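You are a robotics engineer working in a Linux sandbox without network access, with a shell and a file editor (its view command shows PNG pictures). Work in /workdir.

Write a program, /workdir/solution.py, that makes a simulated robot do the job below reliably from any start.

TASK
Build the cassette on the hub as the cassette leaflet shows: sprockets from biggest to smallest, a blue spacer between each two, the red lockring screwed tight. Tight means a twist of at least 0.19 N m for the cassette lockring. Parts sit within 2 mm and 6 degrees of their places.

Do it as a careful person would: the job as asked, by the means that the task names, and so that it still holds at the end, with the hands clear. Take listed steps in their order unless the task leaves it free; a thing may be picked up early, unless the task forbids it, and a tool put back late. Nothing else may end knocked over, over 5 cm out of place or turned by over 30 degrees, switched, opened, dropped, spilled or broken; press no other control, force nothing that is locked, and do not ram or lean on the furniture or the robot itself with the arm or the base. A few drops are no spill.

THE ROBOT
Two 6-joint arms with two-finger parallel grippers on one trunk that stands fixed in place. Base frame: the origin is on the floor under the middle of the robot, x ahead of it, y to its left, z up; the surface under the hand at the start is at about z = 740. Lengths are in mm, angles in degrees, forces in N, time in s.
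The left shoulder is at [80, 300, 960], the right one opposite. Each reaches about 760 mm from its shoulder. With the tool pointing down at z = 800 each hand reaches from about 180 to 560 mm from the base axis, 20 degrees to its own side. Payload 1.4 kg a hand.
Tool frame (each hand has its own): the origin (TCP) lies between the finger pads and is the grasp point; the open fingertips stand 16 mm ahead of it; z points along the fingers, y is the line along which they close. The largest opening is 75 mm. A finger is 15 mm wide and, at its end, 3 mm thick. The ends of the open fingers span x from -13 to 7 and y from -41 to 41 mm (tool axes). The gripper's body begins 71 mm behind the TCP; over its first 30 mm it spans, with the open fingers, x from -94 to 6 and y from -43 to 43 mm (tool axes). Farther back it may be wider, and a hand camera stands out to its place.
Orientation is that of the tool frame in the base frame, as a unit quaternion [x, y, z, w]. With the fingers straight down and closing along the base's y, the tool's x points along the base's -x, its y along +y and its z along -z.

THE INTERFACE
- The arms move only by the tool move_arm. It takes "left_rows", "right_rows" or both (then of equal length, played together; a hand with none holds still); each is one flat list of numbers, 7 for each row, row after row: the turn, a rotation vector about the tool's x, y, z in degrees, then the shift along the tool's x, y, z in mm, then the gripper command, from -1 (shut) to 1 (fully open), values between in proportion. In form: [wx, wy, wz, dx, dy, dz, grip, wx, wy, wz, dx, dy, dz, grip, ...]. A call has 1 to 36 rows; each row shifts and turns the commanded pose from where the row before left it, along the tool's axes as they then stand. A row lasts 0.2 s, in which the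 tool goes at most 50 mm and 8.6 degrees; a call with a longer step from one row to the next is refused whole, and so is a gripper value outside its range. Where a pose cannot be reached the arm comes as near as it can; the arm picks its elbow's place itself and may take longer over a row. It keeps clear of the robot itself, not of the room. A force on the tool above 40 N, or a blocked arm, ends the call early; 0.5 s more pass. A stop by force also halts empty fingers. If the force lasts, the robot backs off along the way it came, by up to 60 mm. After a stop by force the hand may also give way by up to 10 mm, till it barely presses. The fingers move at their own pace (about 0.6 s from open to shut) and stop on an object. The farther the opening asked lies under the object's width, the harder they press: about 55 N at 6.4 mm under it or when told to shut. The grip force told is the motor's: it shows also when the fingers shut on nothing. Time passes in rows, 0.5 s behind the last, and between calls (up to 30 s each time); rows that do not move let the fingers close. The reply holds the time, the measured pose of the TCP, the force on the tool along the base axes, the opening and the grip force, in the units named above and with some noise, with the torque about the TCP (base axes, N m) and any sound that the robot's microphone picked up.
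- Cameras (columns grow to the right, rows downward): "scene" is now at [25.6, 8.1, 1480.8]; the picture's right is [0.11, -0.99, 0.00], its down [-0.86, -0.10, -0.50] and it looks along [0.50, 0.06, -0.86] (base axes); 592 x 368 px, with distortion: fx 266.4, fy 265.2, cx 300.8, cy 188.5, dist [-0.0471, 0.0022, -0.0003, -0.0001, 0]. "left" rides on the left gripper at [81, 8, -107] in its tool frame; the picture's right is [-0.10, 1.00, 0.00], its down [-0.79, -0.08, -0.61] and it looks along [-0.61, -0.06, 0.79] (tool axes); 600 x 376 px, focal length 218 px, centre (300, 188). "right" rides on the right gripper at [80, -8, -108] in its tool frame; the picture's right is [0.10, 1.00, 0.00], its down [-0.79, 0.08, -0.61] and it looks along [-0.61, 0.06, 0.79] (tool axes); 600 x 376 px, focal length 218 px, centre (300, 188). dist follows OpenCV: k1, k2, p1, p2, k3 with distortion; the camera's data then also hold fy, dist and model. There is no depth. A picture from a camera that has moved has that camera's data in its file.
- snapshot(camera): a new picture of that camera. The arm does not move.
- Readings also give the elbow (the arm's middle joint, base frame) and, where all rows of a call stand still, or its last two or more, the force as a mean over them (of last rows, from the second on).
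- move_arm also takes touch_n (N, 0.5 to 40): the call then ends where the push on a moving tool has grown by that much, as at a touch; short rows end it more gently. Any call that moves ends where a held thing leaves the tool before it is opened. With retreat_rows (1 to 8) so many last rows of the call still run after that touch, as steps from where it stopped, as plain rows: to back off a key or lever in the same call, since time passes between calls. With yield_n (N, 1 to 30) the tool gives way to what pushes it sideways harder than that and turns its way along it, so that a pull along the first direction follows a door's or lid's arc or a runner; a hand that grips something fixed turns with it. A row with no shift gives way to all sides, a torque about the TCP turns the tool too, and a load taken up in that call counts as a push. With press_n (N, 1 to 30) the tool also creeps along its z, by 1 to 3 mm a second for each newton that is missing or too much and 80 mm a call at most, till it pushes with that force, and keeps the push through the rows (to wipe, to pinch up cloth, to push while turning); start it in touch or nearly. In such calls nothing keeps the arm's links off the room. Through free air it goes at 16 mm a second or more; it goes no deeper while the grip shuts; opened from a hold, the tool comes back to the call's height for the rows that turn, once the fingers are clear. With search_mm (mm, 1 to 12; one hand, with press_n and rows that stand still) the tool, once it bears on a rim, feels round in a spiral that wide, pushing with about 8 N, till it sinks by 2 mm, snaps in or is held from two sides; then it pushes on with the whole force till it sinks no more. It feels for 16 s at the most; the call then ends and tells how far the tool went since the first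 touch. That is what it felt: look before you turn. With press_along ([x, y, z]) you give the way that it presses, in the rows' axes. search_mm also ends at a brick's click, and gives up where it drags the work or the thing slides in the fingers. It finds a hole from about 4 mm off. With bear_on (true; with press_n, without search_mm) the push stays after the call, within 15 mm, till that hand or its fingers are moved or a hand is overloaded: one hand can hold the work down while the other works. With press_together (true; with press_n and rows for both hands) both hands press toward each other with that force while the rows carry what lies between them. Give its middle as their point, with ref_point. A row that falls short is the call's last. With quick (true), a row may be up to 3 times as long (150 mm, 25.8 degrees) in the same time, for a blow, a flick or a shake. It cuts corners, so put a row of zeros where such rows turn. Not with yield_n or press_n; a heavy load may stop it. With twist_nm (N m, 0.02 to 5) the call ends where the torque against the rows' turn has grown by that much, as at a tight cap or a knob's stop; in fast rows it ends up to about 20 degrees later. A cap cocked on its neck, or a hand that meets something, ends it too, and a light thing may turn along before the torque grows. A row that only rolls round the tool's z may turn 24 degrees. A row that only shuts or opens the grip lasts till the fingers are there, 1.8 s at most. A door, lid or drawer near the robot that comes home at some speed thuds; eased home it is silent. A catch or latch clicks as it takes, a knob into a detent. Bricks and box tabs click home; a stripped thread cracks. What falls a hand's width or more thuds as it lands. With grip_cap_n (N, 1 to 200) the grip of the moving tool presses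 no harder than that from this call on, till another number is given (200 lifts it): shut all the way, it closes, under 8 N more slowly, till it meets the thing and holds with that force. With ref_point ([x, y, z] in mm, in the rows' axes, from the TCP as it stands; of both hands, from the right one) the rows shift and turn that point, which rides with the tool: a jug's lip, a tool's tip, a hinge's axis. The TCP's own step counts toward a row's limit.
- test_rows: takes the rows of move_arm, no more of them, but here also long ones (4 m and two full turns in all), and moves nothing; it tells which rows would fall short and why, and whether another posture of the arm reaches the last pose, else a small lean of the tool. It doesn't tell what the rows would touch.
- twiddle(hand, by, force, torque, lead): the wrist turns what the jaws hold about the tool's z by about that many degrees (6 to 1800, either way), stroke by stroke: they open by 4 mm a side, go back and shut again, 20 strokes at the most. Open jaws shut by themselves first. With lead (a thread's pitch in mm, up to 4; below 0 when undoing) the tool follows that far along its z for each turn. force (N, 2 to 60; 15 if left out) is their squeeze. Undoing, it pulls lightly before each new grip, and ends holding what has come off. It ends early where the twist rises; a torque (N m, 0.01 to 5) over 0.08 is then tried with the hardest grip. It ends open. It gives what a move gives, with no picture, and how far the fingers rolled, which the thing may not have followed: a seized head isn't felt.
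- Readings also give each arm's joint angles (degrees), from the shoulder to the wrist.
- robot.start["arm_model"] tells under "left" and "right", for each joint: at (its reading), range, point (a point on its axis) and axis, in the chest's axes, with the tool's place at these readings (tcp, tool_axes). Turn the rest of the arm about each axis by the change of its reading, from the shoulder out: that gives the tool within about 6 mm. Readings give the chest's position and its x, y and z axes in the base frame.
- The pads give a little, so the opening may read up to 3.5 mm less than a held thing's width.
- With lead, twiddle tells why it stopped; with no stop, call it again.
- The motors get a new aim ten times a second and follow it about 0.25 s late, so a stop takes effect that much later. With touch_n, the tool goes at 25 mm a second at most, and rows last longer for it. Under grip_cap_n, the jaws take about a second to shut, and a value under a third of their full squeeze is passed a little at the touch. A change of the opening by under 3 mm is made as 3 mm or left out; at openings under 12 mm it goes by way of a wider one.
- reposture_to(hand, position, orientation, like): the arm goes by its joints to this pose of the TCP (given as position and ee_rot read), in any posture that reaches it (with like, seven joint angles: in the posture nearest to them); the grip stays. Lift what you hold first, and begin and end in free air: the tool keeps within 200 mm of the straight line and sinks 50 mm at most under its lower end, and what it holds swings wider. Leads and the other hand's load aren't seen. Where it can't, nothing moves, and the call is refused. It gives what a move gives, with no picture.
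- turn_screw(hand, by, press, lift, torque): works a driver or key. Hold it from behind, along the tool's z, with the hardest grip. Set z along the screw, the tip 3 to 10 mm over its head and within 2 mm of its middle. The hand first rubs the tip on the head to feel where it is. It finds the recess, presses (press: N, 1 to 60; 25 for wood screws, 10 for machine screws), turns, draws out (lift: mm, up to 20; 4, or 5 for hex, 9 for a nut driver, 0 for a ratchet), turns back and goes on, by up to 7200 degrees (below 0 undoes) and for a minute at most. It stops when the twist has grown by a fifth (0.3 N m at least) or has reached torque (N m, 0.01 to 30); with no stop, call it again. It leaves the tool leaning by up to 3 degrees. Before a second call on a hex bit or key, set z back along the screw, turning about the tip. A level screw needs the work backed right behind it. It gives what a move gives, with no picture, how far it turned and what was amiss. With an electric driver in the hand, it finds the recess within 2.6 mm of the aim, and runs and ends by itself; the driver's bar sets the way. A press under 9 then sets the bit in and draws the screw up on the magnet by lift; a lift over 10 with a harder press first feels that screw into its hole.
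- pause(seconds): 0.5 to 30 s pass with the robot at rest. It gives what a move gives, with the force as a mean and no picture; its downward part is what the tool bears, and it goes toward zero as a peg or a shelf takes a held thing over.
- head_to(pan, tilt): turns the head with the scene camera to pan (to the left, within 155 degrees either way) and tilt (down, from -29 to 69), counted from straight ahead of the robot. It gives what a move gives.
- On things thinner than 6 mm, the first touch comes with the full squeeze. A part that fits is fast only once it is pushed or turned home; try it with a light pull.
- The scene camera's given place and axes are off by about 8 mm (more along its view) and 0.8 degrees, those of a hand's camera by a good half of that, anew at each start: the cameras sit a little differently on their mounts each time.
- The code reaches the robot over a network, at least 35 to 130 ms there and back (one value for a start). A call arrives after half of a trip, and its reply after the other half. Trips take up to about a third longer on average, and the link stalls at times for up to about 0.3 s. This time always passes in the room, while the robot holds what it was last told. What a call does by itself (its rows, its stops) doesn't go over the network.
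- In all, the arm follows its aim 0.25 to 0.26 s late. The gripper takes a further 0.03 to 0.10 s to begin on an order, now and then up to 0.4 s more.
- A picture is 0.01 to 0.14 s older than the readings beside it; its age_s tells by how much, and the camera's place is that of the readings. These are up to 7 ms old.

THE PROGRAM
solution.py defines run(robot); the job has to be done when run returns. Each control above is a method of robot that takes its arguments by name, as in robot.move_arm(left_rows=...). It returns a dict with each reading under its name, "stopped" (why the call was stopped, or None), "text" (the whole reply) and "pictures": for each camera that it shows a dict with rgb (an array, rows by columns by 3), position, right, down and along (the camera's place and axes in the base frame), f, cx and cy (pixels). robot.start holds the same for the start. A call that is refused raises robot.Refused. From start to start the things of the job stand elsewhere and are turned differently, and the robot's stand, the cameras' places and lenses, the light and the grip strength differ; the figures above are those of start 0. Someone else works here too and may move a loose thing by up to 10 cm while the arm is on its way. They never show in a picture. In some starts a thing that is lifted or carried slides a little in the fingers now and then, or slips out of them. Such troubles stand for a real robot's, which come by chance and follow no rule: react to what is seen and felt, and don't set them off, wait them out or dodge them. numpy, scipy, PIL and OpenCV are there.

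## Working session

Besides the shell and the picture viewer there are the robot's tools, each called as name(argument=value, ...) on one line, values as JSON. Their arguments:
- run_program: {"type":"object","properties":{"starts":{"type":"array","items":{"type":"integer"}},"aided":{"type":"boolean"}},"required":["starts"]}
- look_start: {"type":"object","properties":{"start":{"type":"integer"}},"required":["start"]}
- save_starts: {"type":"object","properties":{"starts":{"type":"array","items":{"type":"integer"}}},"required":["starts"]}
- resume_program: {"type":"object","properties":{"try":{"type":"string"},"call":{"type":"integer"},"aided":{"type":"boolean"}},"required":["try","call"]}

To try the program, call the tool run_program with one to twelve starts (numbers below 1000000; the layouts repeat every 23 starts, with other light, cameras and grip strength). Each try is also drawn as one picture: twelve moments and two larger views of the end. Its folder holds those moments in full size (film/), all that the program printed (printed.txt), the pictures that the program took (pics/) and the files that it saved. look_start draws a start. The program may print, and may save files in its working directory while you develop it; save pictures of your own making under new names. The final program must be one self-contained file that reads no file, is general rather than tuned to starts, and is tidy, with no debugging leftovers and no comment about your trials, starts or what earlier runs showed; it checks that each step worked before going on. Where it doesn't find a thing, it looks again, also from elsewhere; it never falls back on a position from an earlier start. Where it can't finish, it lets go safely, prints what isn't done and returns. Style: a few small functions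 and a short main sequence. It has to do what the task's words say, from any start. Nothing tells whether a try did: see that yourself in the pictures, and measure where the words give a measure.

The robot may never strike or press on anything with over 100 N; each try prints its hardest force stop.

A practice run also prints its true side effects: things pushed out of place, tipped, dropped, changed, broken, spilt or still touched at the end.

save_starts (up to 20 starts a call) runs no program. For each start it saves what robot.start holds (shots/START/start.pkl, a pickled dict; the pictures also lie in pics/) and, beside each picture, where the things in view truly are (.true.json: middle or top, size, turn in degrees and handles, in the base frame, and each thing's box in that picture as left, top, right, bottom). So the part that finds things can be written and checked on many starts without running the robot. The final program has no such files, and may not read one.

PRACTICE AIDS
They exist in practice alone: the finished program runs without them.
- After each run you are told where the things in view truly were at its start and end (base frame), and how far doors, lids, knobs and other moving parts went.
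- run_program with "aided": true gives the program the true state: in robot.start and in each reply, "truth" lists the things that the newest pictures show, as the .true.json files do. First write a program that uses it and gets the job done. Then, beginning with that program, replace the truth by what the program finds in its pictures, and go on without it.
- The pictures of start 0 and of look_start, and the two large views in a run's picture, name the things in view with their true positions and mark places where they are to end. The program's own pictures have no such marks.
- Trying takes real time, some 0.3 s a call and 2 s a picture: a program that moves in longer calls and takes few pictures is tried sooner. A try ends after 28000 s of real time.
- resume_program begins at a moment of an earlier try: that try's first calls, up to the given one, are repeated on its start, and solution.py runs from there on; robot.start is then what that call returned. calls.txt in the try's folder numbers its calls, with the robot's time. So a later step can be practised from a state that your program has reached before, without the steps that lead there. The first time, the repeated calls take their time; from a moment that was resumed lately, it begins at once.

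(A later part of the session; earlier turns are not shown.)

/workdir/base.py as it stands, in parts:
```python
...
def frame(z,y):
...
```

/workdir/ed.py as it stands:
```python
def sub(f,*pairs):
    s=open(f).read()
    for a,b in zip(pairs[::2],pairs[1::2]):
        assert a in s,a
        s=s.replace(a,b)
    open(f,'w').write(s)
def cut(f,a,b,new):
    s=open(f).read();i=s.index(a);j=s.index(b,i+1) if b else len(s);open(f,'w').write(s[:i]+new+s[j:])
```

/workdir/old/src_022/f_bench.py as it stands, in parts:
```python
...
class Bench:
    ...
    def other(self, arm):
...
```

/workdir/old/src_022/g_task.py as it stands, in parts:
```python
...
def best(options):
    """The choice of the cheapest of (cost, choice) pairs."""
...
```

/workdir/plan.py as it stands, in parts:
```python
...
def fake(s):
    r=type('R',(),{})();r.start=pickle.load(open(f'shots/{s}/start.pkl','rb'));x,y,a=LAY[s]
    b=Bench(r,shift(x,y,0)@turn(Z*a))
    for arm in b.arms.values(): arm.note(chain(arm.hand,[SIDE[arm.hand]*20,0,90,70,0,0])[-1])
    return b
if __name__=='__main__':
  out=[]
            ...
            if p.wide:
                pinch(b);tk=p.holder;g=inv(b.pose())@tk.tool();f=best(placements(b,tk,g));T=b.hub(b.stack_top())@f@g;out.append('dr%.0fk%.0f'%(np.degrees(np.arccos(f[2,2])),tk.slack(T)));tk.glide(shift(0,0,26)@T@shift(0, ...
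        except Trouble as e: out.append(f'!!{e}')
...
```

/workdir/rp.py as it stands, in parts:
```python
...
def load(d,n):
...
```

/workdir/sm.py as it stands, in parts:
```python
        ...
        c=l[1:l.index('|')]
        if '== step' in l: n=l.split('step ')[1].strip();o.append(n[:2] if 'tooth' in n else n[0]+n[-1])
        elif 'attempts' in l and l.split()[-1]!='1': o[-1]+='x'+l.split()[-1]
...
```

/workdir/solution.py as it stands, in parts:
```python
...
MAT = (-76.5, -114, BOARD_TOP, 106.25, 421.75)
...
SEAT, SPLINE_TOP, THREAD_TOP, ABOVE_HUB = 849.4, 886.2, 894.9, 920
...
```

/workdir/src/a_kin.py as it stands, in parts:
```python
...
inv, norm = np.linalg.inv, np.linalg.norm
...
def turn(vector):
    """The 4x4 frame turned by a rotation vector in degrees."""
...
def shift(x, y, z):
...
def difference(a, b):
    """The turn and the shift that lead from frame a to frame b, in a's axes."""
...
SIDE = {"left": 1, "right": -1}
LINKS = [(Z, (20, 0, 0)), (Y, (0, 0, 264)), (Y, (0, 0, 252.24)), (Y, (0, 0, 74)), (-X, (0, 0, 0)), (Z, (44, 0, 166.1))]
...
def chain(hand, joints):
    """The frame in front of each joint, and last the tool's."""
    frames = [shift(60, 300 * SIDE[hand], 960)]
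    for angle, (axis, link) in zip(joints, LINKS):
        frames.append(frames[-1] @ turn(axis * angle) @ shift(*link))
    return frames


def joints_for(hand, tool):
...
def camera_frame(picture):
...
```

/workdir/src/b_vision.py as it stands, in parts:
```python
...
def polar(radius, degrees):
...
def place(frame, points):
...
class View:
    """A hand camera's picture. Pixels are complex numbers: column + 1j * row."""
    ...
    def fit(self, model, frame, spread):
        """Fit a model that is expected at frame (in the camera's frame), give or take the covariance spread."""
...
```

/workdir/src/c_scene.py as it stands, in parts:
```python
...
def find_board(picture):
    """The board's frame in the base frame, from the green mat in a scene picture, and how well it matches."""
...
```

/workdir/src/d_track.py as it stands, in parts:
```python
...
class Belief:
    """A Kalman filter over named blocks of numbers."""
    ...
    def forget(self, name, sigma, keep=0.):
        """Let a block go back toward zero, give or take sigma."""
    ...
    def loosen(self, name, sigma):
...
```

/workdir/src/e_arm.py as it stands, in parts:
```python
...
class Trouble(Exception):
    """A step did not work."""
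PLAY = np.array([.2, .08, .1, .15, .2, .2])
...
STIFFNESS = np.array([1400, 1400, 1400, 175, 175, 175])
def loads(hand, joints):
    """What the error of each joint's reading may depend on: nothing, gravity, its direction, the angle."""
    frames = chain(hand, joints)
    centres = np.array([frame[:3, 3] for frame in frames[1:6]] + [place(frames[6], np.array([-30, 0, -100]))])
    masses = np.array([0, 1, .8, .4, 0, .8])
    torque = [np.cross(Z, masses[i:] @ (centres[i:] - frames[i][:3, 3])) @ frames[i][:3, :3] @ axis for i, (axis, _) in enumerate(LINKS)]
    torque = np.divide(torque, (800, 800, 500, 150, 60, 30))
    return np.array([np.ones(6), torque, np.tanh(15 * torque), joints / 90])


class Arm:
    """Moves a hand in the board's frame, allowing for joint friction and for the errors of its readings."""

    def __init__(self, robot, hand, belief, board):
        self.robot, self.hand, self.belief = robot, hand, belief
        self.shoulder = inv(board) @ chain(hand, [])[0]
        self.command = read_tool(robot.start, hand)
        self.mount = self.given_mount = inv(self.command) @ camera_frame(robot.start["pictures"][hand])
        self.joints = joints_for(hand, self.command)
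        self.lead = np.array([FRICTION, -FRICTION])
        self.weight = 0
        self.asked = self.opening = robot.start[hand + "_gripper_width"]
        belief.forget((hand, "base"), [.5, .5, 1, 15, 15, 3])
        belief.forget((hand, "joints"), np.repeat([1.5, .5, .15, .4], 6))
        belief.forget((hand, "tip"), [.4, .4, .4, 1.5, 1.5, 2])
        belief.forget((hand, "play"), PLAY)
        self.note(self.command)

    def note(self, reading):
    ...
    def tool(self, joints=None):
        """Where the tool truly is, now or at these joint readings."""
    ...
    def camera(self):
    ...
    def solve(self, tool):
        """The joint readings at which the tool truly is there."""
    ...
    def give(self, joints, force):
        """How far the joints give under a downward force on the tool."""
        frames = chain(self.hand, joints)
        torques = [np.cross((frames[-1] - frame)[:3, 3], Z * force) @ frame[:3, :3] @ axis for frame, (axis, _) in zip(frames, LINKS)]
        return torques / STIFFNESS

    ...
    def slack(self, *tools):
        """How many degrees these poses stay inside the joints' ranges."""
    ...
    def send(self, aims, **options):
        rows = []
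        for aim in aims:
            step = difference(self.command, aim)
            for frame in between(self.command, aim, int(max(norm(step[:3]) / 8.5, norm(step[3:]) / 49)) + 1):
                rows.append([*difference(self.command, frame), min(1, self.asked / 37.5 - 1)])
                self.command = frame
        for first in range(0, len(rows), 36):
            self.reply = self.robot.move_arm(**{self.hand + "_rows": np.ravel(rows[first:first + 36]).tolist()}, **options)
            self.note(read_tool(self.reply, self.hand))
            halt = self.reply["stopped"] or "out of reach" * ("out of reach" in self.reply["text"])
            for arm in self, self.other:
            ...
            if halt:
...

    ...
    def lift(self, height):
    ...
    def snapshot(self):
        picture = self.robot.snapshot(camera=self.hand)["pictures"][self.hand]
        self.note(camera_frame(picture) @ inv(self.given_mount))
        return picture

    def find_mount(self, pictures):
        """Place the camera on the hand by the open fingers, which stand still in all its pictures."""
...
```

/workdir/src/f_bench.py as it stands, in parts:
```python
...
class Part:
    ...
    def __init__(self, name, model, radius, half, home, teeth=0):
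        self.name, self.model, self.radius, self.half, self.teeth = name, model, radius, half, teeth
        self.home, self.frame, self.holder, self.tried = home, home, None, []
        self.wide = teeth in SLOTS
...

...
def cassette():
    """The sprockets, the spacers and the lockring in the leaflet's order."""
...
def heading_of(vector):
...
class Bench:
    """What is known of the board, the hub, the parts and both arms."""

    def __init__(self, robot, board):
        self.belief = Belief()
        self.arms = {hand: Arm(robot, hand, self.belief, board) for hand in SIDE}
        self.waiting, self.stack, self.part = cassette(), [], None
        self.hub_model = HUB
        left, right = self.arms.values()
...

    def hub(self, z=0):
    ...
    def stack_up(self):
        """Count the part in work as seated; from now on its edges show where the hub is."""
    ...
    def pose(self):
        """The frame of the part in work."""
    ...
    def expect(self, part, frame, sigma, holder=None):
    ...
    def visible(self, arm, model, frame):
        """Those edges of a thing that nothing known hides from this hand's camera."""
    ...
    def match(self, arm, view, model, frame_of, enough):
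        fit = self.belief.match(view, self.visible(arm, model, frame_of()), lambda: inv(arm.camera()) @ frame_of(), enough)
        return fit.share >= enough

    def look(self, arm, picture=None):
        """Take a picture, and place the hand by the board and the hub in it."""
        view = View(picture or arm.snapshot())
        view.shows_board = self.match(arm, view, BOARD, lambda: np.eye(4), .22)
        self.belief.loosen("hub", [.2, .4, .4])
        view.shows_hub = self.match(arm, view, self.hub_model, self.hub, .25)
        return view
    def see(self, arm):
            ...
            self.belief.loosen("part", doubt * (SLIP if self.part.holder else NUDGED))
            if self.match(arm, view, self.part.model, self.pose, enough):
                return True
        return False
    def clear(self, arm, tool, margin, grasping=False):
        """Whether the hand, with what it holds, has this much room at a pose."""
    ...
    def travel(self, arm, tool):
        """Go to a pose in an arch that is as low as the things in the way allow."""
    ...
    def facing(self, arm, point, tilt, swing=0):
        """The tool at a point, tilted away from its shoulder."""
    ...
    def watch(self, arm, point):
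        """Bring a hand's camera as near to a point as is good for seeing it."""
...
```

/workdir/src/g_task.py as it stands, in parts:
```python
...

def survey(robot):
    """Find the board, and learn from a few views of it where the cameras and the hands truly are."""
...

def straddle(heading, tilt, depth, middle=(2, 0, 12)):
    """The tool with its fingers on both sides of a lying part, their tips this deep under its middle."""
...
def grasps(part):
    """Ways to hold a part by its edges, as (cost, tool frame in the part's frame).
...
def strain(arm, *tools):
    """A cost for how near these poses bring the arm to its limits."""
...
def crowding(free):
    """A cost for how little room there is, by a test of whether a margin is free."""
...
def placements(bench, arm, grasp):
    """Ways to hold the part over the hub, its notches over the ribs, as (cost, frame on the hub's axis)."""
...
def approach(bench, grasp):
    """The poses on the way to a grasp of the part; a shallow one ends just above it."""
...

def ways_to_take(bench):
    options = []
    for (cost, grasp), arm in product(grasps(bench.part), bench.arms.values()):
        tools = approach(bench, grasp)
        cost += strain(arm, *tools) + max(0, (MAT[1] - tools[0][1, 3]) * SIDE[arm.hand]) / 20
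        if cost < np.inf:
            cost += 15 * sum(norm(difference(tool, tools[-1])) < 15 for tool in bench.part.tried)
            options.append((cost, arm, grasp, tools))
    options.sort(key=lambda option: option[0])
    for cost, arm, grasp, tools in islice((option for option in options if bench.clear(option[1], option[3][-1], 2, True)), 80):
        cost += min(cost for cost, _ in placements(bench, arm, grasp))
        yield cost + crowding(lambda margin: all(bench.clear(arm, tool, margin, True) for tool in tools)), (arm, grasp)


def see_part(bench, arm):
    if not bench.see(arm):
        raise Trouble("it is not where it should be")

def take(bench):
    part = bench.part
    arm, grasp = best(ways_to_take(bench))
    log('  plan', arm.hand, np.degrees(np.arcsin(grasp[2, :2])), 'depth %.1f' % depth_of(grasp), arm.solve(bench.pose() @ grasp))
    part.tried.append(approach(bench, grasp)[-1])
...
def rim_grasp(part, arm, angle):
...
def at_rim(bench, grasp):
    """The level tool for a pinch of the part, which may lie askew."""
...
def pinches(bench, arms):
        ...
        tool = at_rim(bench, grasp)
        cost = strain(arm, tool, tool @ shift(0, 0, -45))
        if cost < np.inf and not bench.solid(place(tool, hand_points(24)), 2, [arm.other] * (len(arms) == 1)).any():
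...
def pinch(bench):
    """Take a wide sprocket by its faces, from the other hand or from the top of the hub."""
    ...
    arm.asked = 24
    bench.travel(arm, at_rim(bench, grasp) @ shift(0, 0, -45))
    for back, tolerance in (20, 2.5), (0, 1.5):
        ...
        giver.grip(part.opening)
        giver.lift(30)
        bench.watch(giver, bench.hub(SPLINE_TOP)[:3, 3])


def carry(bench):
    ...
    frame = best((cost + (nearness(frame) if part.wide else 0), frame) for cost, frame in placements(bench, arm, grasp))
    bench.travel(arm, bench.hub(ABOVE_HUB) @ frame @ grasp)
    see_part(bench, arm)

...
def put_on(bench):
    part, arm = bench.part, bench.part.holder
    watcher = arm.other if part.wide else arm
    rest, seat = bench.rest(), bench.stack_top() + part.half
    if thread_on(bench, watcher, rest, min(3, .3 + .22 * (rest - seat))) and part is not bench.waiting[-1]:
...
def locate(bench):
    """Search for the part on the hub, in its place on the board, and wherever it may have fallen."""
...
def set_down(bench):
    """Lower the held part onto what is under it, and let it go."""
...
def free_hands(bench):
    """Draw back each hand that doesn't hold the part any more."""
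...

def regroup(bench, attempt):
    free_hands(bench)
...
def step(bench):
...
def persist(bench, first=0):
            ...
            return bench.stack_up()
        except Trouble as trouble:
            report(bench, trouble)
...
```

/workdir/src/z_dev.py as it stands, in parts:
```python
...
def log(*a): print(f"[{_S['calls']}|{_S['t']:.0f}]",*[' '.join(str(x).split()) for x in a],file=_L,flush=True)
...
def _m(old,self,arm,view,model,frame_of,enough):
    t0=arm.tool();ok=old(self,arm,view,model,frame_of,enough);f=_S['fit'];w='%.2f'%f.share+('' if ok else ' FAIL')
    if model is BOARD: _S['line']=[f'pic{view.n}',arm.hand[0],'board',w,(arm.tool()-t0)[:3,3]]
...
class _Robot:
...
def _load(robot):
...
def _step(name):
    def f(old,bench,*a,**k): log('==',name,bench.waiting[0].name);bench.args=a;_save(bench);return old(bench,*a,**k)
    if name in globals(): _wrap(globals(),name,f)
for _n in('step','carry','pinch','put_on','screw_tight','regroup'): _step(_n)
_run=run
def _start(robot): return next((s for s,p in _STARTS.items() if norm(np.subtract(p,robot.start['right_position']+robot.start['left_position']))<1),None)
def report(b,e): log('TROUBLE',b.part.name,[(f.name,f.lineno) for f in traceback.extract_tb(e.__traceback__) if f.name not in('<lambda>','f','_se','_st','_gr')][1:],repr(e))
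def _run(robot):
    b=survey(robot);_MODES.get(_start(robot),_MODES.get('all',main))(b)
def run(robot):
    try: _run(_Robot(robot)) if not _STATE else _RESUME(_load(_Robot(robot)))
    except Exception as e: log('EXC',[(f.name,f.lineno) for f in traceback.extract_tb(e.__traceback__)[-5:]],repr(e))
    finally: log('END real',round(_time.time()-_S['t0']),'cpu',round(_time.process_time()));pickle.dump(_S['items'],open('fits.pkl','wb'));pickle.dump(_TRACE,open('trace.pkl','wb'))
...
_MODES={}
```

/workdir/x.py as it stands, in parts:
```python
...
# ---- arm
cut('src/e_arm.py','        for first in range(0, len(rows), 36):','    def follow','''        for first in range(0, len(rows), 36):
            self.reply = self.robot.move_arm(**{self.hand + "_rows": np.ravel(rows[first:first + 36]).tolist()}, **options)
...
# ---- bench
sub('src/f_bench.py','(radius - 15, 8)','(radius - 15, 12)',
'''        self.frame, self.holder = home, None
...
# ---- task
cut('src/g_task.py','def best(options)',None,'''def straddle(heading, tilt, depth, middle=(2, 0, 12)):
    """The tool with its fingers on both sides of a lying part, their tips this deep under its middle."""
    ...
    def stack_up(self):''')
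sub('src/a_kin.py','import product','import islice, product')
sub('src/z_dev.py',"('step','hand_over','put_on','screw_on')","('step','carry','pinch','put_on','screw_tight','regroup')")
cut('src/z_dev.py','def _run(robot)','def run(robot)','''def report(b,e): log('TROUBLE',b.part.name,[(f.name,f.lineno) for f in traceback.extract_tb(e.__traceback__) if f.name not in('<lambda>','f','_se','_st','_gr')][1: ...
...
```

```bash
cd /workdir && cat > t.py <<'E'
from plan import *
def rg(part, arm, angle, skew):
    # corner (6,0,16) at radius r; tool z turned by skew from the radial direction
    r=max(part.radius-13,28)
    return turn(Z*angle)@shift(r,0,0)@turn(Y*-90)@turn(Z*90*SIDE[arm.hand])@turn(Y*-skew)@shift(-min(6,skew/3),0,-16)
for s in (13,6,0,2,16):
    b=fake(s);p=b.waiting[4];b.expect(p,b.hub(ABOVE_HUB),np.ones(6))
    for arm in b.arms.values():
      o=[]
      for skew in (-30,0,20,40,60,80):
        rows=[]
        for angle in range(0,360,3):
            g=rg(p,arm,angle,skew);t=b.hub(920)@g;rad=shift(*polar(30,angle))
            sl=[arm.slack(t),arm.slack(rad@t),arm.slack(shift(0,0,-58)@t),arm.slack(shift(0,0,-58)@rad@t)]
            rows.append((min(sl),angle,np.round(sl,1),arm.solve(t).round()))
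        rows.sort(key=lambda r:-r[0]);o.append(f'{skew}:{rows[0][0]:.1f}')
      print(s,arm.hand,*o)
E
python3 t.py; python3 -c "
import pickle;s=pickle.load(open('shots/0/start.pkl','rb'));import pprint;pprint.pprint(s['arm_model']['left'],width=200)"
```

```text
13 left -30:-9.9 0:-1.7 20:0.5 40:2.3 60:4.9 80:6.8
13 right -30:6.2 0:9.2 20:12.9 40:13.8 60:16.1 80:17.3
6 left -30:4.2 0:8.3 20:10.0 40:12.8 60:13.5 80:16.0
6 right -30:-5.7 0:0.3 20:3.1 40:4.2 60:6.7 80:8.8
0 left -30:-1.0 0:3.2 20:5.5 40:8.0 60:9.3 80:11.5
0 right -30:3.9 0:7.0 20:10.5 40:11.4 60:14.4 80:16.0
2 left -30:8.2 0:12.1 20:15.0 40:16.3 60:19.3 80:20.6
2 right -30:-1.9 0:2.3 20:4.4 40:7.3 60:8.3 80:10.3
16 left -30:-1.3 0:2.0 20:5.0 40:5.9 60:8.7 80:10.8
16 right -30:11.9 0:15.2 20:17.4 40:19.9 60:21.3 80:21.8
{'at': [0.76, 10.34, 0.0, 89.59, 79.19, 90.17, 0.62],
 'axis': [[0.0, 0.0, -1.0], [0.0133, 0.9999, 0.0], [0.0, 0.0, 0.0], [0.0133, 0.9999, 0.0], [0.0133, 0.9999, 0.0], [0.9998, -0.0133, 0.0152], [-0.0153, -0.0028, 0.9999]],
 'point': [[60.0, 300.0, -40.9], [80.0, 299.7, 0.0], [80.0, 299.7, 0.0], [127.4, 299.1, 259.7], [379.1, 295.7, 276.5], [419.7, 295.2, 203.1], [380.7, 295.8, 167.2]],
 'range': [[-148.0, 173.0], [-88.0, 118.0], [0.0, 0.0], [2.0, 175.0], [-88.0, 88.0], [2.0, 178.0], [-118.0, 118.0]],
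 'slides': [False, False, False, False, False, False, False],
 'tcp': [338.7, 296.3, 35.6],
 'tool_axes': [[-0.9999, 0.0024, -0.0153], [0.0024, 1.0, 0.0028], [0.0153, 0.0028, -0.9999]]}
```

```bash
cd /workdir && cat > t.py <<'E'
from plan import *
for s in (13,6,0,2,16):
    b=fake(s);p=b.waiting[4];b.expect(p,b.hub(ABOVE_HUB),np.ones(6))
    for arm in b.arms.values():
      o=[]
      for droop in (0,1,2,3,4):
        rows=[]
        for angle in range(0,360,3):
            g=rim_grasp(p,arm,angle);f=turn(np.cross(Z,g[:3,2])*droop);low=b.hub(857 if arm.hand=='left' else 848)@f@g
            sl=[arm.slack(b.hub(905)@f@g),arm.slack(low),arm.slack(low@shift(0,0,-30))]
            rows.append((min(sl),angle,np.round(sl,1)))
        rows.sort(key=lambda r:-r[0]);o.append(f'{droop}:{rows[0][0]:.1f}@{rows[0][1]}({sum(r[0]>2 for r in rows)})')
      a=rows[0][1]
      for dx,z in (0,920),(30,920),(30,935),(40,930):
          t=shift(dx,0,0)@b.hub(z)@rim_grasp(p,arm,a);o.append(f'| {arm.slack(t):.1f} {arm.slack(t@shift(0,0,-35)):.1f}')
      print(s,arm.hand,*o)
E
python3 t.py
```

```text
13 left 0:-1.7@87(0) 1:1.1@90(0) 2:4.1@93(2) 3:7.2@96(4) 4:8.3@99(7) | 0.2 -1.3 | 5.4 4.0 | 8.3 7.0 | 8.9 7.6
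13 right 0:8.3@270(6) 1:11.3@267(8) 2:14.2@264(10) 3:14.8@264(13) 4:18.0@261(16) | 14.2 12.0 | 19.3 16.3 | 20.6 16.3 | 20.3 16.1
6 left 0:8.0@93(5) 1:10.9@96(7) 2:12.1@99(10) 3:14.8@99(11) 4:16.0@102(15) | 11.4 9.2 | 16.5 14.3 | 18.8 16.6 | 19.7 16.4
6 right 0:-1.1@276(0) 1:3.4@270(1) 2:5.1@267(3) 3:7.9@267(4) 4:10.3@264(7) | 3.7 2.2 | 8.7 7.3 | 11.4 9.2 | 12.1 9.1
0 left 0:3.2@87(1) 1:6.1@90(3) 2:9.2@93(6) 3:10.9@96(7) 4:12.8@96(12) | 7.8 6.2 | 12.8 10.8 | 15.3 10.8 | 15.4 10.6
0 right 0:6.7@267(4) 1:9.7@264(5) 2:12.6@261(8) 3:13.1@261(11) 4:16.5@258(13) | 12.2 10.2 | 17.3 14.9 | 19.3 14.9 | 19.1 14.8
2 left 0:12.1@96(9) 1:14.8@99(12) 2:15.5@102(15) 3:18.8@102(16) 4:19.1@105(20) | 16.2 13.6 | 21.4 18.8 | 23.5 20.8 | 24.5 20.6
2 right 0:2.2@270(1) 1:5.3@267(3) 2:8.4@264(4) 3:9.0@261(5) 4:11.9@261(9) | 6.8 5.3 | 11.9 10.2 | 14.4 10.2 | 14.9 10.1
16 left 0:1.4@99(0) 1:5.6@102(3) 2:7.2@105(4) 3:10.0@105(6) 4:12.0@108(10) | 5.4 3.7 | 10.5 8.8 | 13.1 11.5 | 13.8 12.2
16 right 0:13.8@267(11) 1:16.0@267(15) 2:18.3@264(16) 3:19.5@264(19) 4:21.5@261(20) | 19.8 17.1 | 24.9 21.1 | 24.9 21.1 | 24.6 20.8
```

```bash
cd /workdir && python3 - <<'E'
from ed import *
sub('src/g_task.py','''    bench.travel(arm, bench.hub(ABOVE_HUB) @ frame @ grasp)
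    see_part(bench, arm)''','''    bench.travel(arm, shift(30 * part.wide, 0, 0) @ bench.hub(ABOVE_HUB) @ frame @ grasp)
    see_part(bench, arm)''','tool @ shift(0, 0, -45))','tool @ shift(0, 0, -40))','at_rim(bench, grasp) @ shift(0, 0, -45))','at_rim(bench, grasp) @ shift(0, 0, -40))')
E
python3 -m cProfile -o /tmp/prof plan.py 7 13 && python3 -c "
import pstats;pstats.Stats('/tmp/prof').sort_stats('cumtime').print_stats(22)" | tail -28 | cut -c1-130
```

```text
7 | 28 t36l5d13.9 r0 l0 l80 J5=72 r0 l0 dr3k14 | s t20l0d5.5 l0 r0 r60 | 25 t36l5d13.6 r0 l0 l20 J5=71 r0 l0 dr3k14 | s t20l0d5.5 l0 r0 r40 | 23 t26l5d13.5 r0 r20 J5=-62 l0 r0 dr1k17 | s t20l0d5.5 l0 r0 r20 | 21 t35l10d14.5 r60 r60 J5=-58 l0 r0 dr1k15 | s t20l0d5.5 l0 r0 r20 | 19 t31l10d14.1 r0 l0 l20 J5=69 r0 l0 dr2k12 | s t20l0d5.5 l0 r20 r60 | 17 t31l10d13.8 r20 r20 J5=-57 l0 r0 dr1k17 | s t20l0d5.5 l0 r0 r40 | 15 t30l0d5.5 r0 l0 l20 | s t20l0d5.5 l0 r0 r20 | 14 t30l0d5.5 r0 l0 l0 | s t20l0d3.5 l0 r0 r20 | 13 !!no hand reaches there | l t40l0d5.5 r0 l0 l80 144
13 | 28 t26l10d15.7 r0 l0 l80 J5=72 r0 l0 dr2k14 | s t30l0d5.5 l0 r0 r60 | 25 t31l10d15.2 r0 l0 l20 J5=71 r0 l0 dr2k15 | s t25l0d5.5 l0 r0 r40 | 23 t26l10d14.8 r0 r20 J5=-75 l0 r0 dr4k10 | s t25l0d5.5 l0 r0 r20 | 21 t35l15d15.6 r40 r60 J5=-74 l0 r0 dr4k11 | s t25l0d5.5 l0 r0 r0 | 19 t35l15d15.1 r0 l0 l20 J5=70 r0 l0 dr1k13 | s t25l0d5.5 l0 r20 r60 | 17 t31l10d13.8 r20 r20 J5=-74 l0 r0 dr4k12 | s t25l0d5.5 l0 r0 r40 | 15 t10l0d5.5 r0 l0 l40 | s t25l0d5.5 l0 r0 r20 | 14 t10l0d5.5 r0 l0 l20 | s t25l0d3.5 l0 r0 r0 | 13 t10l0d3.5 r0 l0 l40 | l t5l0d5.5 l80 l80 134
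   Ordered by: cumulative time
   List reduced from 2291 to 22 due to restriction <22>

   ncalls  tottime  percall  cumtime  percall filename:lineno(function)
    380/1    0.056    0.000  279.089  279.089 {built-in method builtins.exec}
        1    0.002    0.002  279.089  279.089 plan.py:1(<module>)
99153/14823    0.104    0.000  261.961    0.018 {built-in method builtins.min}
      107    0.000    0.000  261.957    2.448 <string>:591(best)
       36    0.006    0.000  256.333    7.120 <string>:849(take)
     2810    0.399    0.000  248.847    0.089 <string>:830(ways_to_take)
   259191    2.189    0.000  161.431    0.001 <string>:458(solve)
   123543    0.361    0.000  160.798    0.001 <string>:803(strain)
   158731    1.430    0.000  143.516    0.001 <string>:474(slack)
   265393   14.712    0.000  121.140    0.000 <string>:411(loads)
    38489    1.362    0.000   93.267    0.002 <string>:700(clear)
    47317    1.032    0.000   73.397    0.002 <string>:814(placements)
    22213    0.064    0.000   73.102    0.003 {built-in method builtins.sum}
     2882    0.012    0.000   73.078    0.025 <string>:809(crowding)
    11096    0.027    0.000   72.957    0.007 <string>:841(<lambda>)
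243692/58322    0.125    0.000   72.955    0.001 {built-in method builtins.all}
    41991    0.069    0.000   72.898    0.002 <string>:841(<genexpr>)
    40700    0.034    0.000   65.528    0.002 <string>:840(<genexpr>)
    38679    2.828    0.000   41.231    0.001 <string>:650(solid)
   664867    9.592    0.000   39.682    0.000 <string>:49(chain)
```

```bash
cd /workdir && python3 - <<'E'
from ed import *
cut('src/e_arm.py','    centres = np.array([frame','    return np.array([np.ones(6)','''    centres = np.vstack([frames[1:6, :3, 3], place(frames[6], np.array([-30, 0, -100]))])
    masses = np.triu(np.tile([0, 1, .8, .4, 0, .8], (6, 1)))
    torque = leverage(frames, masses @ centres - masses.sum(1)[:, None] * frames[:6, :3, 3]) / (800, 800, 500, 150, 60, 30)
''')
sub('src/e_arm.py','''        torques = [np.cross((frames[-1] - frame)[:3, 3], Z * force) @ frame[:3, :3] @ axis for frame, (axis, _) in zip(frames, LINKS)]
        return torques / STIFFNESS''','''        return -force * leverage(frames, (frames[6] - frames[:6])[:, :3, 3]) / STIFFNESS''',
'"""How far the joints give under a downward force on the tool."""','"""How far ahead the joints must be commanded for the tool to push upward with a force."""')
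sub('src/a_kin.py','''    return frames

''','''    return np.array(frames)


def leverage(frames, levers):
    """The torque about each joint of a unit weight at the end of its lever."""
    axes = np.array([frame[:3, :3] @ axis for frame, (axis, _) in zip(frames, LINKS)])
    return levers[:, 0] * axes[:, 1] - levers[:, 1] * axes[:, 0]

''')
cut('src/g_task.py','def ways_to_take','def see_part','''def ways_to_take(bench):
    """Grasps with which a hand can both take the part and bring it to the hub, the easier ones first."""
    options = []
    for (cost, grasp), arm in product(grasps(bench.part), bench.arms.values()):
        tools = approach(bench, grasp)
        cost += strain(arm, *tools) + max(0, (MAT[1] - tools[0][1, 3]) * SIDE[arm.hand]) / 20
        if cost < np.inf:
            cost += 15 * sum(norm(difference(tool, tools[-1])) < 15 for tool in bench.part.tried)
            options.append((cost, arm, grasp, tools))
    for cost, arm, grasp, tools in sorted(options, key=lambda option: option[0]):
        cost += min(cost for cost, _ in placements(bench, arm, grasp))
        if cost < np.inf and bench.clear(arm, tools[-1], 2, True):
            yield cost + crowding(lambda margin: all(bench.clear(arm, tool, margin, True) for tool in tools)), (arm, grasp)


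''')
sub('src/g_task.py','best(ways_to_take(bench))','best(islice(ways_to_take(bench), 50))')
E
cat > t.py <<'E'
from plan import *
def loads0(hand, joints):
    frames = chain(hand, joints)
    centres = np.array([frame[:3, 3] for frame in frames[1:6]] + [place(frames[6], np.array([-30, 0, -100]))])
    masses = np.array([0, 1, .8, .4, 0, .8])
    torque = [np.cross(Z, masses[i:] @ (centres[i:] - frames[i][:3, 3])) @ frames[i][:3, :3] @ axis for i, (axis, _) in enumerate(LINKS)]
    return np.divide(torque, (800, 800, 500, 150, 60, 30))
q=np.array([20,30,70,20,40,50.]);print(loads0('left',q),loads('left',q)[1])
b=fake(0);a=b.arms['left'];fr=chain('left',q)
print(a.give(q,2),[np.cross((fr[-1] - frame)[:3, 3], Z * 2) @ frame[:3, :3] @ axis for frame, (axis, _) in zip(fr, LINKS)]/STIFFNESS)
E
python3 t.py; (python3 plan.py 7 13 6 & python3 plan.py 2 16 3; wait)
```

```text
[ 0.    1.25  1.2   0.69 -0.34 -0.32] [ 0.    1.25  1.2   0.69 -0.34 -0.32]
[-0.   -0.75 -0.56 -1.62  0.76  0.44] [ 0.   -0.75 -0.56 -1.62  0.76  0.44]
7 | 28 t36l5d13.9 r0 l0 l80 J5=72 r0 l0 dr3k14 | s t20l0d5.5 l0 r0 r60 | 25 t36l5d13.6 r0 l0 l20 J5=71 r0 l0 dr3k14 | s t20l0d5.5 l0 r0 r40 | 23 t26l5d13.5 r0 r20 J5=-62 l0 r0 dr1k17 | s t20l0d5.5 l0 r0 r20 | 21 t35l10d14.5 r60 r60 J5=-58 l0 r0 dr1k15 | s t20l0d5.5 l0 r0 r20 | 19 t31l10d14.1 r0 l0 l20 J5=69 r0 l0 dr2k12 | s t20l0d5.5 l0 r20 r60 | 17 t31l10d13.8 r20 r20 J5=-57 l0 r0 dr1k17 | s t20l0d5.5 l0 r0 r40 | 15 t35l0d5.5 r0 l0 l20 | s t20l0d5.5 l0 r0 r20 | 14 t35l0d5.5 r0 l0 l0 | s t20l0d3.5 l0 r0 r20 | 13 t35l0d3.5 r0 l0 l40 | l t40l0d5.5 l80 l80 74
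13 | 28 t26l10d15.7 r0 l0 l80 J5=72 r0 l0 dr2k14 | s t30l0d5.5 l0 r0 r60 | 25 t31l10d15.2 r0 l0 l20 J5=71 r0 l0 dr2k15 | s t25l0d5.5 l0 r0 r40 | 23 t26l10d14.8 r0 r20 J5=-75 l0 r0 dr4k10 | s t25l0d5.5 l0 r0 r20 | 21 t35l15d15.6 r40 r60 J5=-74 l0 r0 dr4k11 | s t25l0d5.5 l0 r0 r0 | 19 t35l15d15.1 r0 l0 l20 J5=70 r0 l0 dr1k13 | s t25l0d5.5 l0 r20 r60 | 17 t31l10d13.8 r20 r20 J5=-74 l0 r0 dr4k12 | s t25l0d5.5 l0 r0 r40 | 15 t10l0d5.5 r0 l0 l40 | s t25l0d5.5 l0 r0 r20 | 14 t10l0d5.5 r0 l0 l20 | s t25l0d3.5 l0 r0 r0 | 13 t10l0d3.5 r0 l0 l40 | l t5l0d5.5 l80 l80 77
6 | 28 t26l5d13.9 r0 l0 l80 J5=75 r0 l0 dr4k11 | s t10l0d5.5 l0 r0 r60 | 25 t26l10d15.2 r0 l0 l0 J5=75 r0 l0 dr3k8 | s t10l0d5.5 l0 r0 r40 | 23 t35l10d14.8 r0 r20 J5=-71 l0 r0 dr2k13 | s t10l0d5.5 l0 r0 r20 | 21 t25l15d15.6 r0 l100 l60 J5=74 r0 l0 dr3k9 | s t10l0d5.5 l0 r0 r20 | 19 t31l10d14.1 r0 l0 l20 J5=72 r0 l0 dr4k13 | s t10l0d5.5 l0 r20 r60 | 17 t35l15d14.5 r20 r20 J5=-70 l0 r0 dr2k15 | s t10l0d5.5 l0 r0 r40 | 15 t20l0d5.5 r0 l0 l40 | s t10l0d5.5 l0 r0 r20 | 14 t20l0d5.5 r0 l0 l20 | s t10l0d3.5 l0 r0 r0 | 13 t20l0d3.5 r0 l0 l40 | l t35l0d5.5 l80 l80 73
2 | 28 t26l5d13.9 r0 l0 l80 J5=74 r0 l0 dr3k10 | s t15l0d5.5 l0 r0 r60 | 25 t26l5d13.6 r0 l0 l0 J5=72 r0 l0 dr4k13 | s t15l0d5.5 l0 r0 r40 | 23 t31l10d14.8 r0 r20 J5=-68 l0 r0 dr1k14 | s t15l0d5.5 l0 r0 r20 | 21 t34l20d16.5 r40 r60 J5=-67 l0 r0 dr1k15 | s t15l0d5.5 l0 r0 r20 | 19 t26l10d14.1 r0 l0 l20 J5=74 r0 l0 dr2k9 | s t15l0d5.5 l0 r20 r60 | 17 t25l15d14.5 r20 r20 J5=-63 l0 r0 dr1k14 | s t15l0d5.5 l0 r0 r40 | 15 t30l0d5.5 r0 l0 l20 | s t15l0d5.5 l0 r0 r20 | 14 t30l0d5.5 r0 l0 l0 | s t15l0d3.5 l0 r0 r0 | 13 t30l0d3.5 r0 l0 l40 | l t30l0d5.5 l60 l80 77
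16 | 28 t26l10d15.7 r0 l0 l80 J5=67 r0 l0 dr1k16 | s t15l0d5.5 r0 l60 l60 | 25 t26l10d15.2 l0 l20 J5=64 r0 l0 dr1k14 | s t35l0d5.5 l0 r0 r40 | 23 t26l10d14.8 r0 r20 J5=-72 l0 r0 dr4k14 | s t35l0d5.5 l0 r0 r20 | 21 t35l10d14.5 r40 r60 J5=-71 l0 r0 dr4k14 | s t35l0d5.5 l0 r0 r0 | 19 t31l10d14.1 r0 l0 l20 J5=62 r0 l0 dr1k17 | s t30l0d5.5 l0 r20 r60 | 17 t31l10d13.8 r20 r20 J5=-74 l0 r0 dr2k10 | s t35l0d5.5 l0 r0 r40 | 15 t15l0d5.5 r0 l0 l40 | s t35l0d5.5 l0 r0 r20 | 14 t15l0d5.5 r0 l0 l20 | s t35l0d3.5 l0 r0 r0 | 13 t15l0d3.5 r0 l0 l40 | l t15l0d5.5 l80 l80 95
3 | 28 t32l5d13.9 r0 l0 l80 J5=72 r0 l0 dr1k16 | s t30l0d5.5 l0 r0 r60 | 25 t26l5d13.6 r0 l0 l0 J5=71 r0 l0 dr1k15 | s t30l0d5.5 l0 r0 r40 | 23 t26l10d14.8 r0 r20 J5=-73 l0 r0 dr3k14 | s t30l0d5.5 l0 r0 r20 | 21 t35l15d15.6 r40 r60 J5=-72 l0 r0 dr3k15 | s t30l0d5.5 l0 r0 r20 | 19 t31l10d14.1 r0 l0 l20 J5=67 r0 l0 dr1k16 | s t30l0d5.5 l0 r20 r60 | 17 t31l10d13.8 r20 r20 J5=-71 l0 r0 dr2k12 | s t30l0d5.5 l0 r0 r40 | 15 t15l0d5.5 r0 l0 l40 | s t30l0d5.5 l0 r0 r20 | 14 t15l0d5.5 r0 l0 l20 | s t30l0d3.5 l0 r0 r0 | 13 t15l0d3.5 r0 l0 l40 | l t15l0d5.5 l80 l80 89
```

```bash
cd /workdir && ls shots | tr '\n' ' '; cat > t.py <<'E'
from plan import *
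for s in range(17):
    st=pickle.load(open(f'shots/{s}/start.pkl','rb'));t=time.time();b,m=find_board(st['pictures']['scene']);print(s,round(m,2),(b[:2,3]-LAY[s][:2]).round(),round(heading_of(b[:,0])-LAY[s][2],1),st['head pan, tilt'],round(time.time()-t,1))
E
python3 t.py; ls runs/022_start13 | grep -v '^p0\|state'; ls runs/022_start13/film | head -20; grep -h -o 'hub 0\.[0-9]' runs/022_start*/log.txt | sort | uniq -c
```

```text
0 1 10 11 12 13 14 15 16 2 3 4 5 6 7 8 9 0 0.48 [ 12. -11.] -1.0 [6.5, 59.8] 0.9
1 0.45 [4. 8.] -0.0 [0.3, 52.2] 1.0
2 0.47 [-12.  14.] -0.6 [-8.0, 54.7] 1.0
3 0.44 [30. -4.] -0.4 [1.1, 55.3] 1.0
4 0.46 [ 7. 16.] -0.0 [1.5, 56.6] 0.9
5 0.31 [-1. 17.] -0.4 [1.5, 55.5] 0.9
6 0.41 [-2. -8.] 0.4 [-6.6, 56.9] 0.9
7 0.45 [  9. -18.] 0.2 [-7.7, 54.9] 0.9
8 0.43 [-4.  5.] -1.1 [5.9, 57.4] 0.9
9 0.42 [20.  1.] -0.2 [9.6, 55.6] 0.9
10 0.36 [-6. 22.] 0.6 [8.3, 49.2] 0.9
11 0.44 [-13.  10.] 0.1 [3.1, 54.1] 0.9
12 0.43 [-2. -4.] -0.8 [-0.7, 55.2] 1.0
13 0.5 [-6.  1.] 0.2 [16.2, 58.3] 0.9
14 0.47 [-3. -1.] 0.3 [-3.3, 56.6] 1.1
15 0.41 [18.  1.] 0.9 [1.9, 56.4] 1.2
16 0.45 [-3.  5.] 0.1 [4.7, 50.9] 0.9
calls.txt
film
film.png
fits.pkl
log.txt
pics
printed.txt
solution.py
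trace.pkl
00_0s.png
01_44s.png
02_84s.png
03_134s.png
04_203s.png
05_290s.png
06_374s.png
07_520s.png
08_720s.png
09_886s.png
10_1038s.png
11_1162s.png
    364 hub 0.0
     37 hub 0.1
     41 hub 0.2
    181 hub 0.3
    603 hub 0.4
    594 hub 0.5
    225 hub 0.6
      7 hub 0.7
```

```bash
cd /workdir && for d in runs/022_start*; do echo $d $(grep -m6 ' board ' $d/log.txt | sed 's/.*board \([0-9.]*\( FAIL\)\?\).*hub \([0-9.]*\).*/\1\/\3/') $(grep -h mount $d/log.txt | cut -c1-80); done; grep -h -o 'board 0\.[0-9]' runs/022_start*/log.txt | sort | uniq -c;  grep -h -o 'part 0\.[0-9]' runs/022_start*/log.txt | sort | uniq -c
```

```text
runs/022_start0 0.66/0.53 0.38/0.49 0.66/0.00 0.72/0.43 0.48/0.55 0.77/0.00
runs/022_start1 0.66/0.41 0.32/0.49 0.63/0.00 0.68/0.54 0.52/0.59 0.75/0.00
runs/022_start10 0.67/0.43 0.33/0.38 0.63/0.00 0.65/0.47 0.55/0.48 0.74/0.00
runs/022_start13 0.70/0.45 0.35/0.48 0.67/0.00 0.68/0.49 0.53/0.57 0.74/0.00
runs/022_start2 0.65/0.38 0.35/0.43 0.66/0.00 0.68/0.51 0.55/0.58 0.76/0.00
runs/022_start3 0.71/0.42 0.62/0.48 0.65/0.00 0.72/0.55 0.53/0.53 0.76/0.00
runs/022_start4 0.72/0.43 0.34/0.45 0.64/0.00 0.72/0.49 0.47/0.51 0.75/0.00
runs/022_start5 0.72/0.32 0.33/0.45 0.64/0.00 0.69/0.51 0.59/0.59 0.75/0.47
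runs/022_start6 0.56/0.30 0.38/0.45 0.64/0.00 0.70/0.51 0.51/0.59 0.76/0.00
runs/022_start7 0.60/0.58 0.59/0.44 0.66/0.45 0.75/0.55 0.69/0.63 0.78/0.00
runs/022_start8 0.70/0.44 0.37/0.47 0.65/0.00 0.67/0.50 0.48/0.54 0.72/0.00
runs/022_start9 0.69/0.47 0.35/0.48 0.63/0.00 0.70/0.51 0.44/0.49 0.72/0.00
     23 board 0.0
     28 board 0.1
    102 board 0.2
     94 board 0.3
    131 board 0.4
    635 board 0.5
    886 board 0.6
    153 board 0.7
      4 part 0.0
      9 part 0.1
     11 part 0.2
     72 part 0.3
    387 part 0.4
    936 part 0.5
    404 part 0.6
     24 part 0.7
```

```bash
cd /workdir && cp -r src old/src_pre023 && python3 - <<'E'
from ed import *
import re
for f,o in (('src/g_task.py','bench'),('src/f_bench.py','self'),('src/z_dev.py','self')):
    s=open(f).read();s=re.sub(r'(bench\.|self\.)?part\.holder',o+'.holder',s);open(f,'w').write(s)
sub('src/e_arm.py','def __init__(self, robot, hand, belief, board):','def __init__(self, robot, hand, belief):',
'self.shoulder = inv(board) @ chain(hand, [])[0]','self.shoulder = chain(hand, [])[0]',
'''        belief.forget((hand, "base"), [.5, .5, 1, 15, 15, 3])
        belief.forget((hand, "joints"), np.repeat([1.5, .5, .15, .4], 6))
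        belief.forget((hand, "tip"), [.4, .4, .4, 1.5, 1.5, 2])
        belief.forget((hand, "play"), PLAY)
        self.note(self.command)
''','''        self.unlearn()
        self.note(self.command)

    def unlearn(self):
        self.belief.forget((self.hand, "base"), [.5, .5, 1, 15, 15, 3])
        self.belief.forget((self.hand, "joints"), np.repeat([1.5, .5, .15, .4], 6))
        self.belief.forget((self.hand, "tip"), [.4, .4, .4, 1.5, 1.5, 2])
        self.belief.forget((self.hand, "play"), PLAY)
''',
'''            self.reply = self.robot.move_arm(**{self.hand + "_rows": np.ravel(rows[first:first + 36]).tolist()}, **options)
''','''            self.reply = self.robot.move_arm(**{self.hand + "_rows": np.ravel(rows[first:first + 36]).tolist()}, **options)
''',
'''        picture = self.robot.snapshot(camera=self.hand)["pictures"][self.hand]
        self.note(camera_frame(picture) @ inv(self.given_mount))
        return picture
''','''        return self.robot.snapshot(camera=self.hand)["pictures"][self.hand]
''')
sub('src/f_bench.py','self.home, self.frame, self.holder, self.tried = home, home, None, []','self.home, self.frame, self.tried = home, home, []',
'''    def __init__(self, robot, board):
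        self.belief = Belief()
        self.arms = {hand: Arm(robot, hand, self.belief, board) for hand in SIDE}
        self.waiting, self.stack, self.part = cassette(), [], None
''','''    def __init__(self, robot):
        self.robot, self.belief, self.board = robot, Belief(), np.eye(4)
        self.arms = {hand: Arm(robot, hand, self.belief) for hand in SIDE}
        self.waiting, self.stack, self.part, self.holder = cassette(), [], None, None
''',
'''        fit = self.belief.match(view, self.visible(arm, model, frame_of()), lambda: inv(arm.camera()) @ frame_of(), enough)
        return fit.share >= enough
''','''        """The share of a thing's edges that the view shows; if it is enough, the belief follows them."""
        return self.belief.match(view, self.visible(arm, model, frame_of()), lambda: inv(arm.camera()) @ frame_of(), enough).share
''',
'''        view = View(picture or arm.snapshot())
        view.shows_board =''','''        picture = picture or arm.snapshot()
        arm.note(camera_frame(picture) @ inv(arm.given_mount))
        view = View(picture)
        view.board_share =''','view.shows_hub','view.hub_share',
'self.pose, enough):\n                return True','self.pose, enough) >= enough:\n                return True')
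cut('src/g_task.py','def survey','def straddle','''def scan_for_board(robot):
    for pan in None, 0, 25, -25:
        if pan is not None:
            robot.head_to(pan=pan, tilt=55)
        board, match = find_board(robot.snapshot(camera="scene")["pictures"]["scene"])
        log('  scan', pan, match, board[:2, 3], heading_of(board[:, 0]))
        if match > .2:
            return board
    raise Trouble("the green board is not to be seen")


def follow_board(bench):
    """Place the arms roughly by where the scene camera shows the board now."""
    board = scan_for_board(bench.robot)
    if norm(difference(bench.board, board) * (0, 0, 5, 1, 1, 0)) > 10:
        bench.board = board
    for hand, arm in bench.arms.items():
        arm.shoulder = inv(bench.board) @ chain(hand, [])[0]
        bench.belief.loosen((hand, "base"), [0, 0, .5, 4, 4, 0])


def calibrate(bench, arm):
    """Learn from three views of the board where a hand and its camera truly are."""
    side, pictures = SIDE[arm.hand], [bench.robot.start["pictures"][arm.hand]]
    stations = (-200, 300, 950, 0, 15), (-170, 200, 900, -45, 15), (-160, 300, 850, 25, 25)
    for aside, (x, y, z, swing, tilt) in product((0, 25, 50), stations):
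        bench.travel(arm, bench.facing(arm, np.array([x - aside, MAT[1] + side * (y - aside), z + aside / 2]), tilt, side * swing))
        pictures.append(arm.snapshot())
        if len(pictures) > 3 and arm.find_mount(pictures):
            if np.mean([bench.look(arm, picture).board_share for picture in pictures[-3:]]) > .4 - aside / 500:
                return
            arm.unlearn()
    raise Trouble(f"the {arm.hand} camera doesn't show its fingers and the board")


''')
sub('src/g_task.py','''def take(bench):''','''def see_hub(bench, arm):
    for doubt in 0, 1, 4:
        bench.belief.loosen("hub", doubt * np.array([2, 8, 8]))
        if bench.look(arm).hub_share > .3:
            return
    raise Trouble("the hub is not to be seen")


def take(bench):''',
'''        giver.lift(30)
        bench.watch(giver, bench.hub(SPLINE_TOP)[:3, 3])
''','''        giver.lift(30)
''',
'''    watcher = arm.other if part.wide else arm
''','''    watcher = arm if arm.tool()[2, 2] < -.89 else arm.other
    if watcher is not arm:
        watcher.asked = 75
        bench.watch(watcher, bench.hub(SPLINE_TOP)[:3, 3])
    see_hub(bench, watcher)
''',
'''    arm = bench.holder
    drop = next''','''    arm = bench.holder
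    if not arm:
        return
    drop = next''',
'''    part = bench.part
    if bench.holder and (bench.holder.asked or bench.holder.opening < .5):
        bench.expect(part, ''','''    if bench.holder and (bench.holder.asked or bench.holder.opening < .5):
        bench.expect(bench.part, ''')
cut('src/g_task.py','def regroup',None,'''def regroup(bench, retry):
    """Get ready for another try; every second time the part is taken afresh."""
    free_hands(bench)
    if retry % 2 == 0:
        set_down(bench)
    follow_board(bench)
    if not bench.holder:
        locate(bench)


def works(step, bench, *arguments):
    """Tell whether a step works, and print why if it doesn't."""
    try:
        step(bench, *arguments)
        return True
    except (Trouble, bench.robot.Refused) as trouble:
        print(f"{bench.part.name}: {trouble}" if bench.part else trouble)
        report(bench, trouble)
        return False


def add_part(bench, part):
    bench.expect(part, part.home, [2, 2, 4, .5, 2, 1] if part.wide else [.5, .5, 3, 2, 2, .3])
    for retry in range(7):
        if (retry == 0 or works(regroup, bench, retry)) and works(fit_part, bench):
            return bench.stack_up()
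    raise Trouble("it could not be fitted")


def survey(bench):
    follow_board(bench)
    for arm in bench.arms.values():
        calibrate(bench, arm)


def build(bench):
    for part in list(bench.waiting):
        add_part(bench, part)


def run(robot):
    bench = Bench(robot)
    if works(survey, bench) and works(build, bench):
        print("The cassette is built and its lockring is tight.")
        log('DONE')
    else:
        print("Not done:", ", ".join(part.name for part in bench.waiting))
        works(free_hands, bench)
        works(set_down, bench)
    for arm in bench.arms.values():
        works(Bench.park, bench, arm)
''')
sub('src/z_dev.py',"('' if ok else ' FAIL')","('' if ok>=enough else ' FAIL')","('step','carry'","('add_part','carry'","bench.args=a;","","b.part.name,[","b.part and b.part.name,[")
cut('src/z_dev.py','def _run(robot)','    except Exception','''_build=build
def build(b): _MODES.get(_start(b.robot),_MODES.get('all',_build))(b)
def run(robot):
    try: _run(_Robot(robot)) if not _STATE else _RESUME(_load(_Robot(robot)))
''')
sub('sm.py',"'== step' in l: n=l.split('step ')","'== add_part' in l: n=l.split('add_part ')")
sub('plan.py',"b=Bench(r,shift(x,y,0)@turn(Z*a))","b=Bench(r)\n    for arm in b.arms.values(): arm.shoulder=inv(shift(x,y,0)@turn(Z*a))@arm.shoulder","p.holder","b.holder","pinch(b);tk=b.holder;","pinch(b);tk=b.holder;tk.other.asked=75;b.watch(tk.other,b.hub(SPLINE_TOP)[:3,3]);out.append(cam(b,tk.other));",
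"        except Trouble","""            elif b.holder.tool()[2,2]>-.89: b.holder.other.asked=75;b.watch(b.holder.other,b.hub(SPLINE_TOP)[:3,3]);out.append(cam(b,b.holder.other))
        except Trouble""","if __name__","""def cam(b,a):
    v=a.camera()[:3,3]-b.hub(SPLINE_TOP)[:3,3];return 'W%.0f/%.0f/%.0f%%'%(norm(v),np.degrees(np.arcsin(v[2]/norm(v))),100*len(b.visible(a,b.part.model,b.pose()))/len(b.part.model))
if __name__""")
E
sh mk.sh; (python3 plan.py 7 13  & python3 plan.py 2 16; wait)
```

```text
2 | 28 t26l5d13.9 r0 l0 l80 J5=74 r0 l0 W216/44/82% dr3k10 | s t15l0d5.5 l0 r0 r60 | 25 t26l5d13.6 r0 l0 l0 J5=72 r0 l0 W216/44/82% dr4k13 | s t15l0d5.5 l0 r0 r40 | 23 t31l10d14.8 r0 r20 J5=-68 l0 r0 W228/55/74% dr1k14 | s t15l0d5.5 l0 r0 r20 | 21 t34l20d16.5 r40 r60 J5=-67 l0 r0 W228/55/72% dr1k15 | s t15l0d5.5 l0 r0 r20 | 19 t26l10d14.1 r0 l0 l20 J5=74 r0 l0 W216/44/74% dr2k9 | s t15l0d5.5 l0 r20 r60 | 17 t25l15d14.5 r20 r20 J5=-63 l0 r0 W228/55/76% dr1k14 | s t15l0d5.5 l0 r0 r40 | 15 t30l0d5.5 r0 l0 l20 r0 W247/23/48% | s t15l0d5.5 l0 r0 r20 | 14 t30l0d5.5 r0 l0 l0 r0 W241/19/54% | s t15l0d3.5 l0 r0 r0 | 13 t30l0d3.5 r0 l0 l40 r0 W247/23/54% | l t30l0d5.5 r0 l60 l80 r0 W253/28/30% 69
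16 | 28 t26l10d15.7 r0 l0 l80 J5=67 r0 l0 W229/55/80% dr1k16 | s t15l0d5.5 r0 l60 l60 | 25 t26l10d15.2 l0 l20 J5=64 r0 l0 W229/55/77% dr1k14 | s t35l0d5.5 l0 r0 r40 l0 W248/23/53% | 23 t26l10d14.8 l0 r0 r20 J5=-72 l0 r0 W210/40/84% dr4k14 | s t35l0d5.5 l0 r0 r20 l0 W248/23/53% | 21 t35l10d14.5 l0 r40 r60 J5=-71 l0 r20 W210/40/81% dr4k14 | s t35l0d5.5 l0 r0 r0 l0 W248/23/53% | 19 t31l10d14.1 r0 l0 l20 J5=62 r0 l0 W229/55/77% dr1k17 | s t30l0d5.5 l0 r20 r60 l0 W248/23/53% | 17 t31l10d13.8 l0 r20 r20 J5=-74 l0 r0 W210/40/77% dr2k10 | s t35l0d5.5 l0 r0 r40 l0 W248/23/53% | 15 t15l0d5.5 r0 l0 l40 | s t35l0d5.5 l0 r0 r20 l0 W248/23/53% | 14 t15l0d5.5 r0 l0 l20 | s t35l0d3.5 l0 r0 r0 l0 W248/23/57% | 13 t15l0d3.5 r0 l0 l40 | l t15l0d5.5 l80 l80 78
7 | 28 t36l5d13.9 r0 l0 l80 J5=72 r0 l0 W206/36/88% dr3k14 | s t20l0d5.5 l0 r0 r60 | 25 t36l5d13.6 r0 l0 l20 J5=71 r0 l0 W206/36/86% dr3k14 | s t20l0d5.5 l0 r0 r40 | 23 t26l5d13.5 r0 r20 J5=-62 l0 r0 W224/51/77% dr1k17 | s t20l0d5.5 l0 r0 r20 | 21 t35l10d14.5 r60 r60 J5=-58 l0 r0 W224/51/79% dr1k15 | s t20l0d5.5 l0 r0 r20 | 19 t31l10d14.1 r0 l0 l20 J5=69 r0 l0 W206/36/79% dr2k12 | s t20l0d5.5 l0 r20 r60 | 17 t31l10d13.8 r20 r20 J5=-57 l0 r0 W224/51/83% dr1k17 | s t20l0d5.5 l0 r0 r40 | 15 t35l0d5.5 r0 l0 l20 r0 W241/19/56% | s t20l0d5.5 l0 r0 r20 | 14 t35l0d5.5 r0 l0 l0 r0 W247/23/49% | s t20l0d3.5 l0 r0 r20 | 13 t35l0d3.5 r0 l0 l40 r0 W247/23/51% | l t40l0d5.5 r0 l80 l80 r0 W247/23/38% 77
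13 | 28 t26l10d15.7 r0 l0 l80 J5=72 r0 l0 W229/55/80% dr2k14 | s t30l0d5.5 l0 r0 r60 l0 W248/23/50% | 25 t31l10d15.2 r0 l0 l20 J5=71 r0 l0 W229/55/79% dr2k15 | s t25l0d5.5 l0 r0 r40 | 23 t26l10d14.8 r0 r20 J5=-75 l0 r0 W220/48/79% dr4k10 | s t25l0d5.5 l0 r0 r20 | 21 t35l15d15.6 r40 r60 J5=-74 l0 r0 W220/48/78% dr4k11 | s t25l0d5.5 l0 r0 r0 | 19 t35l15d15.1 r0 l0 l20 J5=70 r0 l0 W229/55/73% dr1k13 | s t25l0d5.5 l0 r20 r60 | 17 t31l10d13.8 r20 r20 J5=-74 l0 r0 W220/48/76% dr4k12 | s t25l0d5.5 l0 r0 r40 | 15 t10l0d5.5 r0 l0 l40 | s t25l0d5.5 l0 r0 r20 | 14 t10l0d5.5 r0 l0 l20 | s t25l0d3.5 l0 r0 r0 | 13 t10l0d3.5 r0 l0 l40 | l t5l0d5.5 l80 l80 75
```

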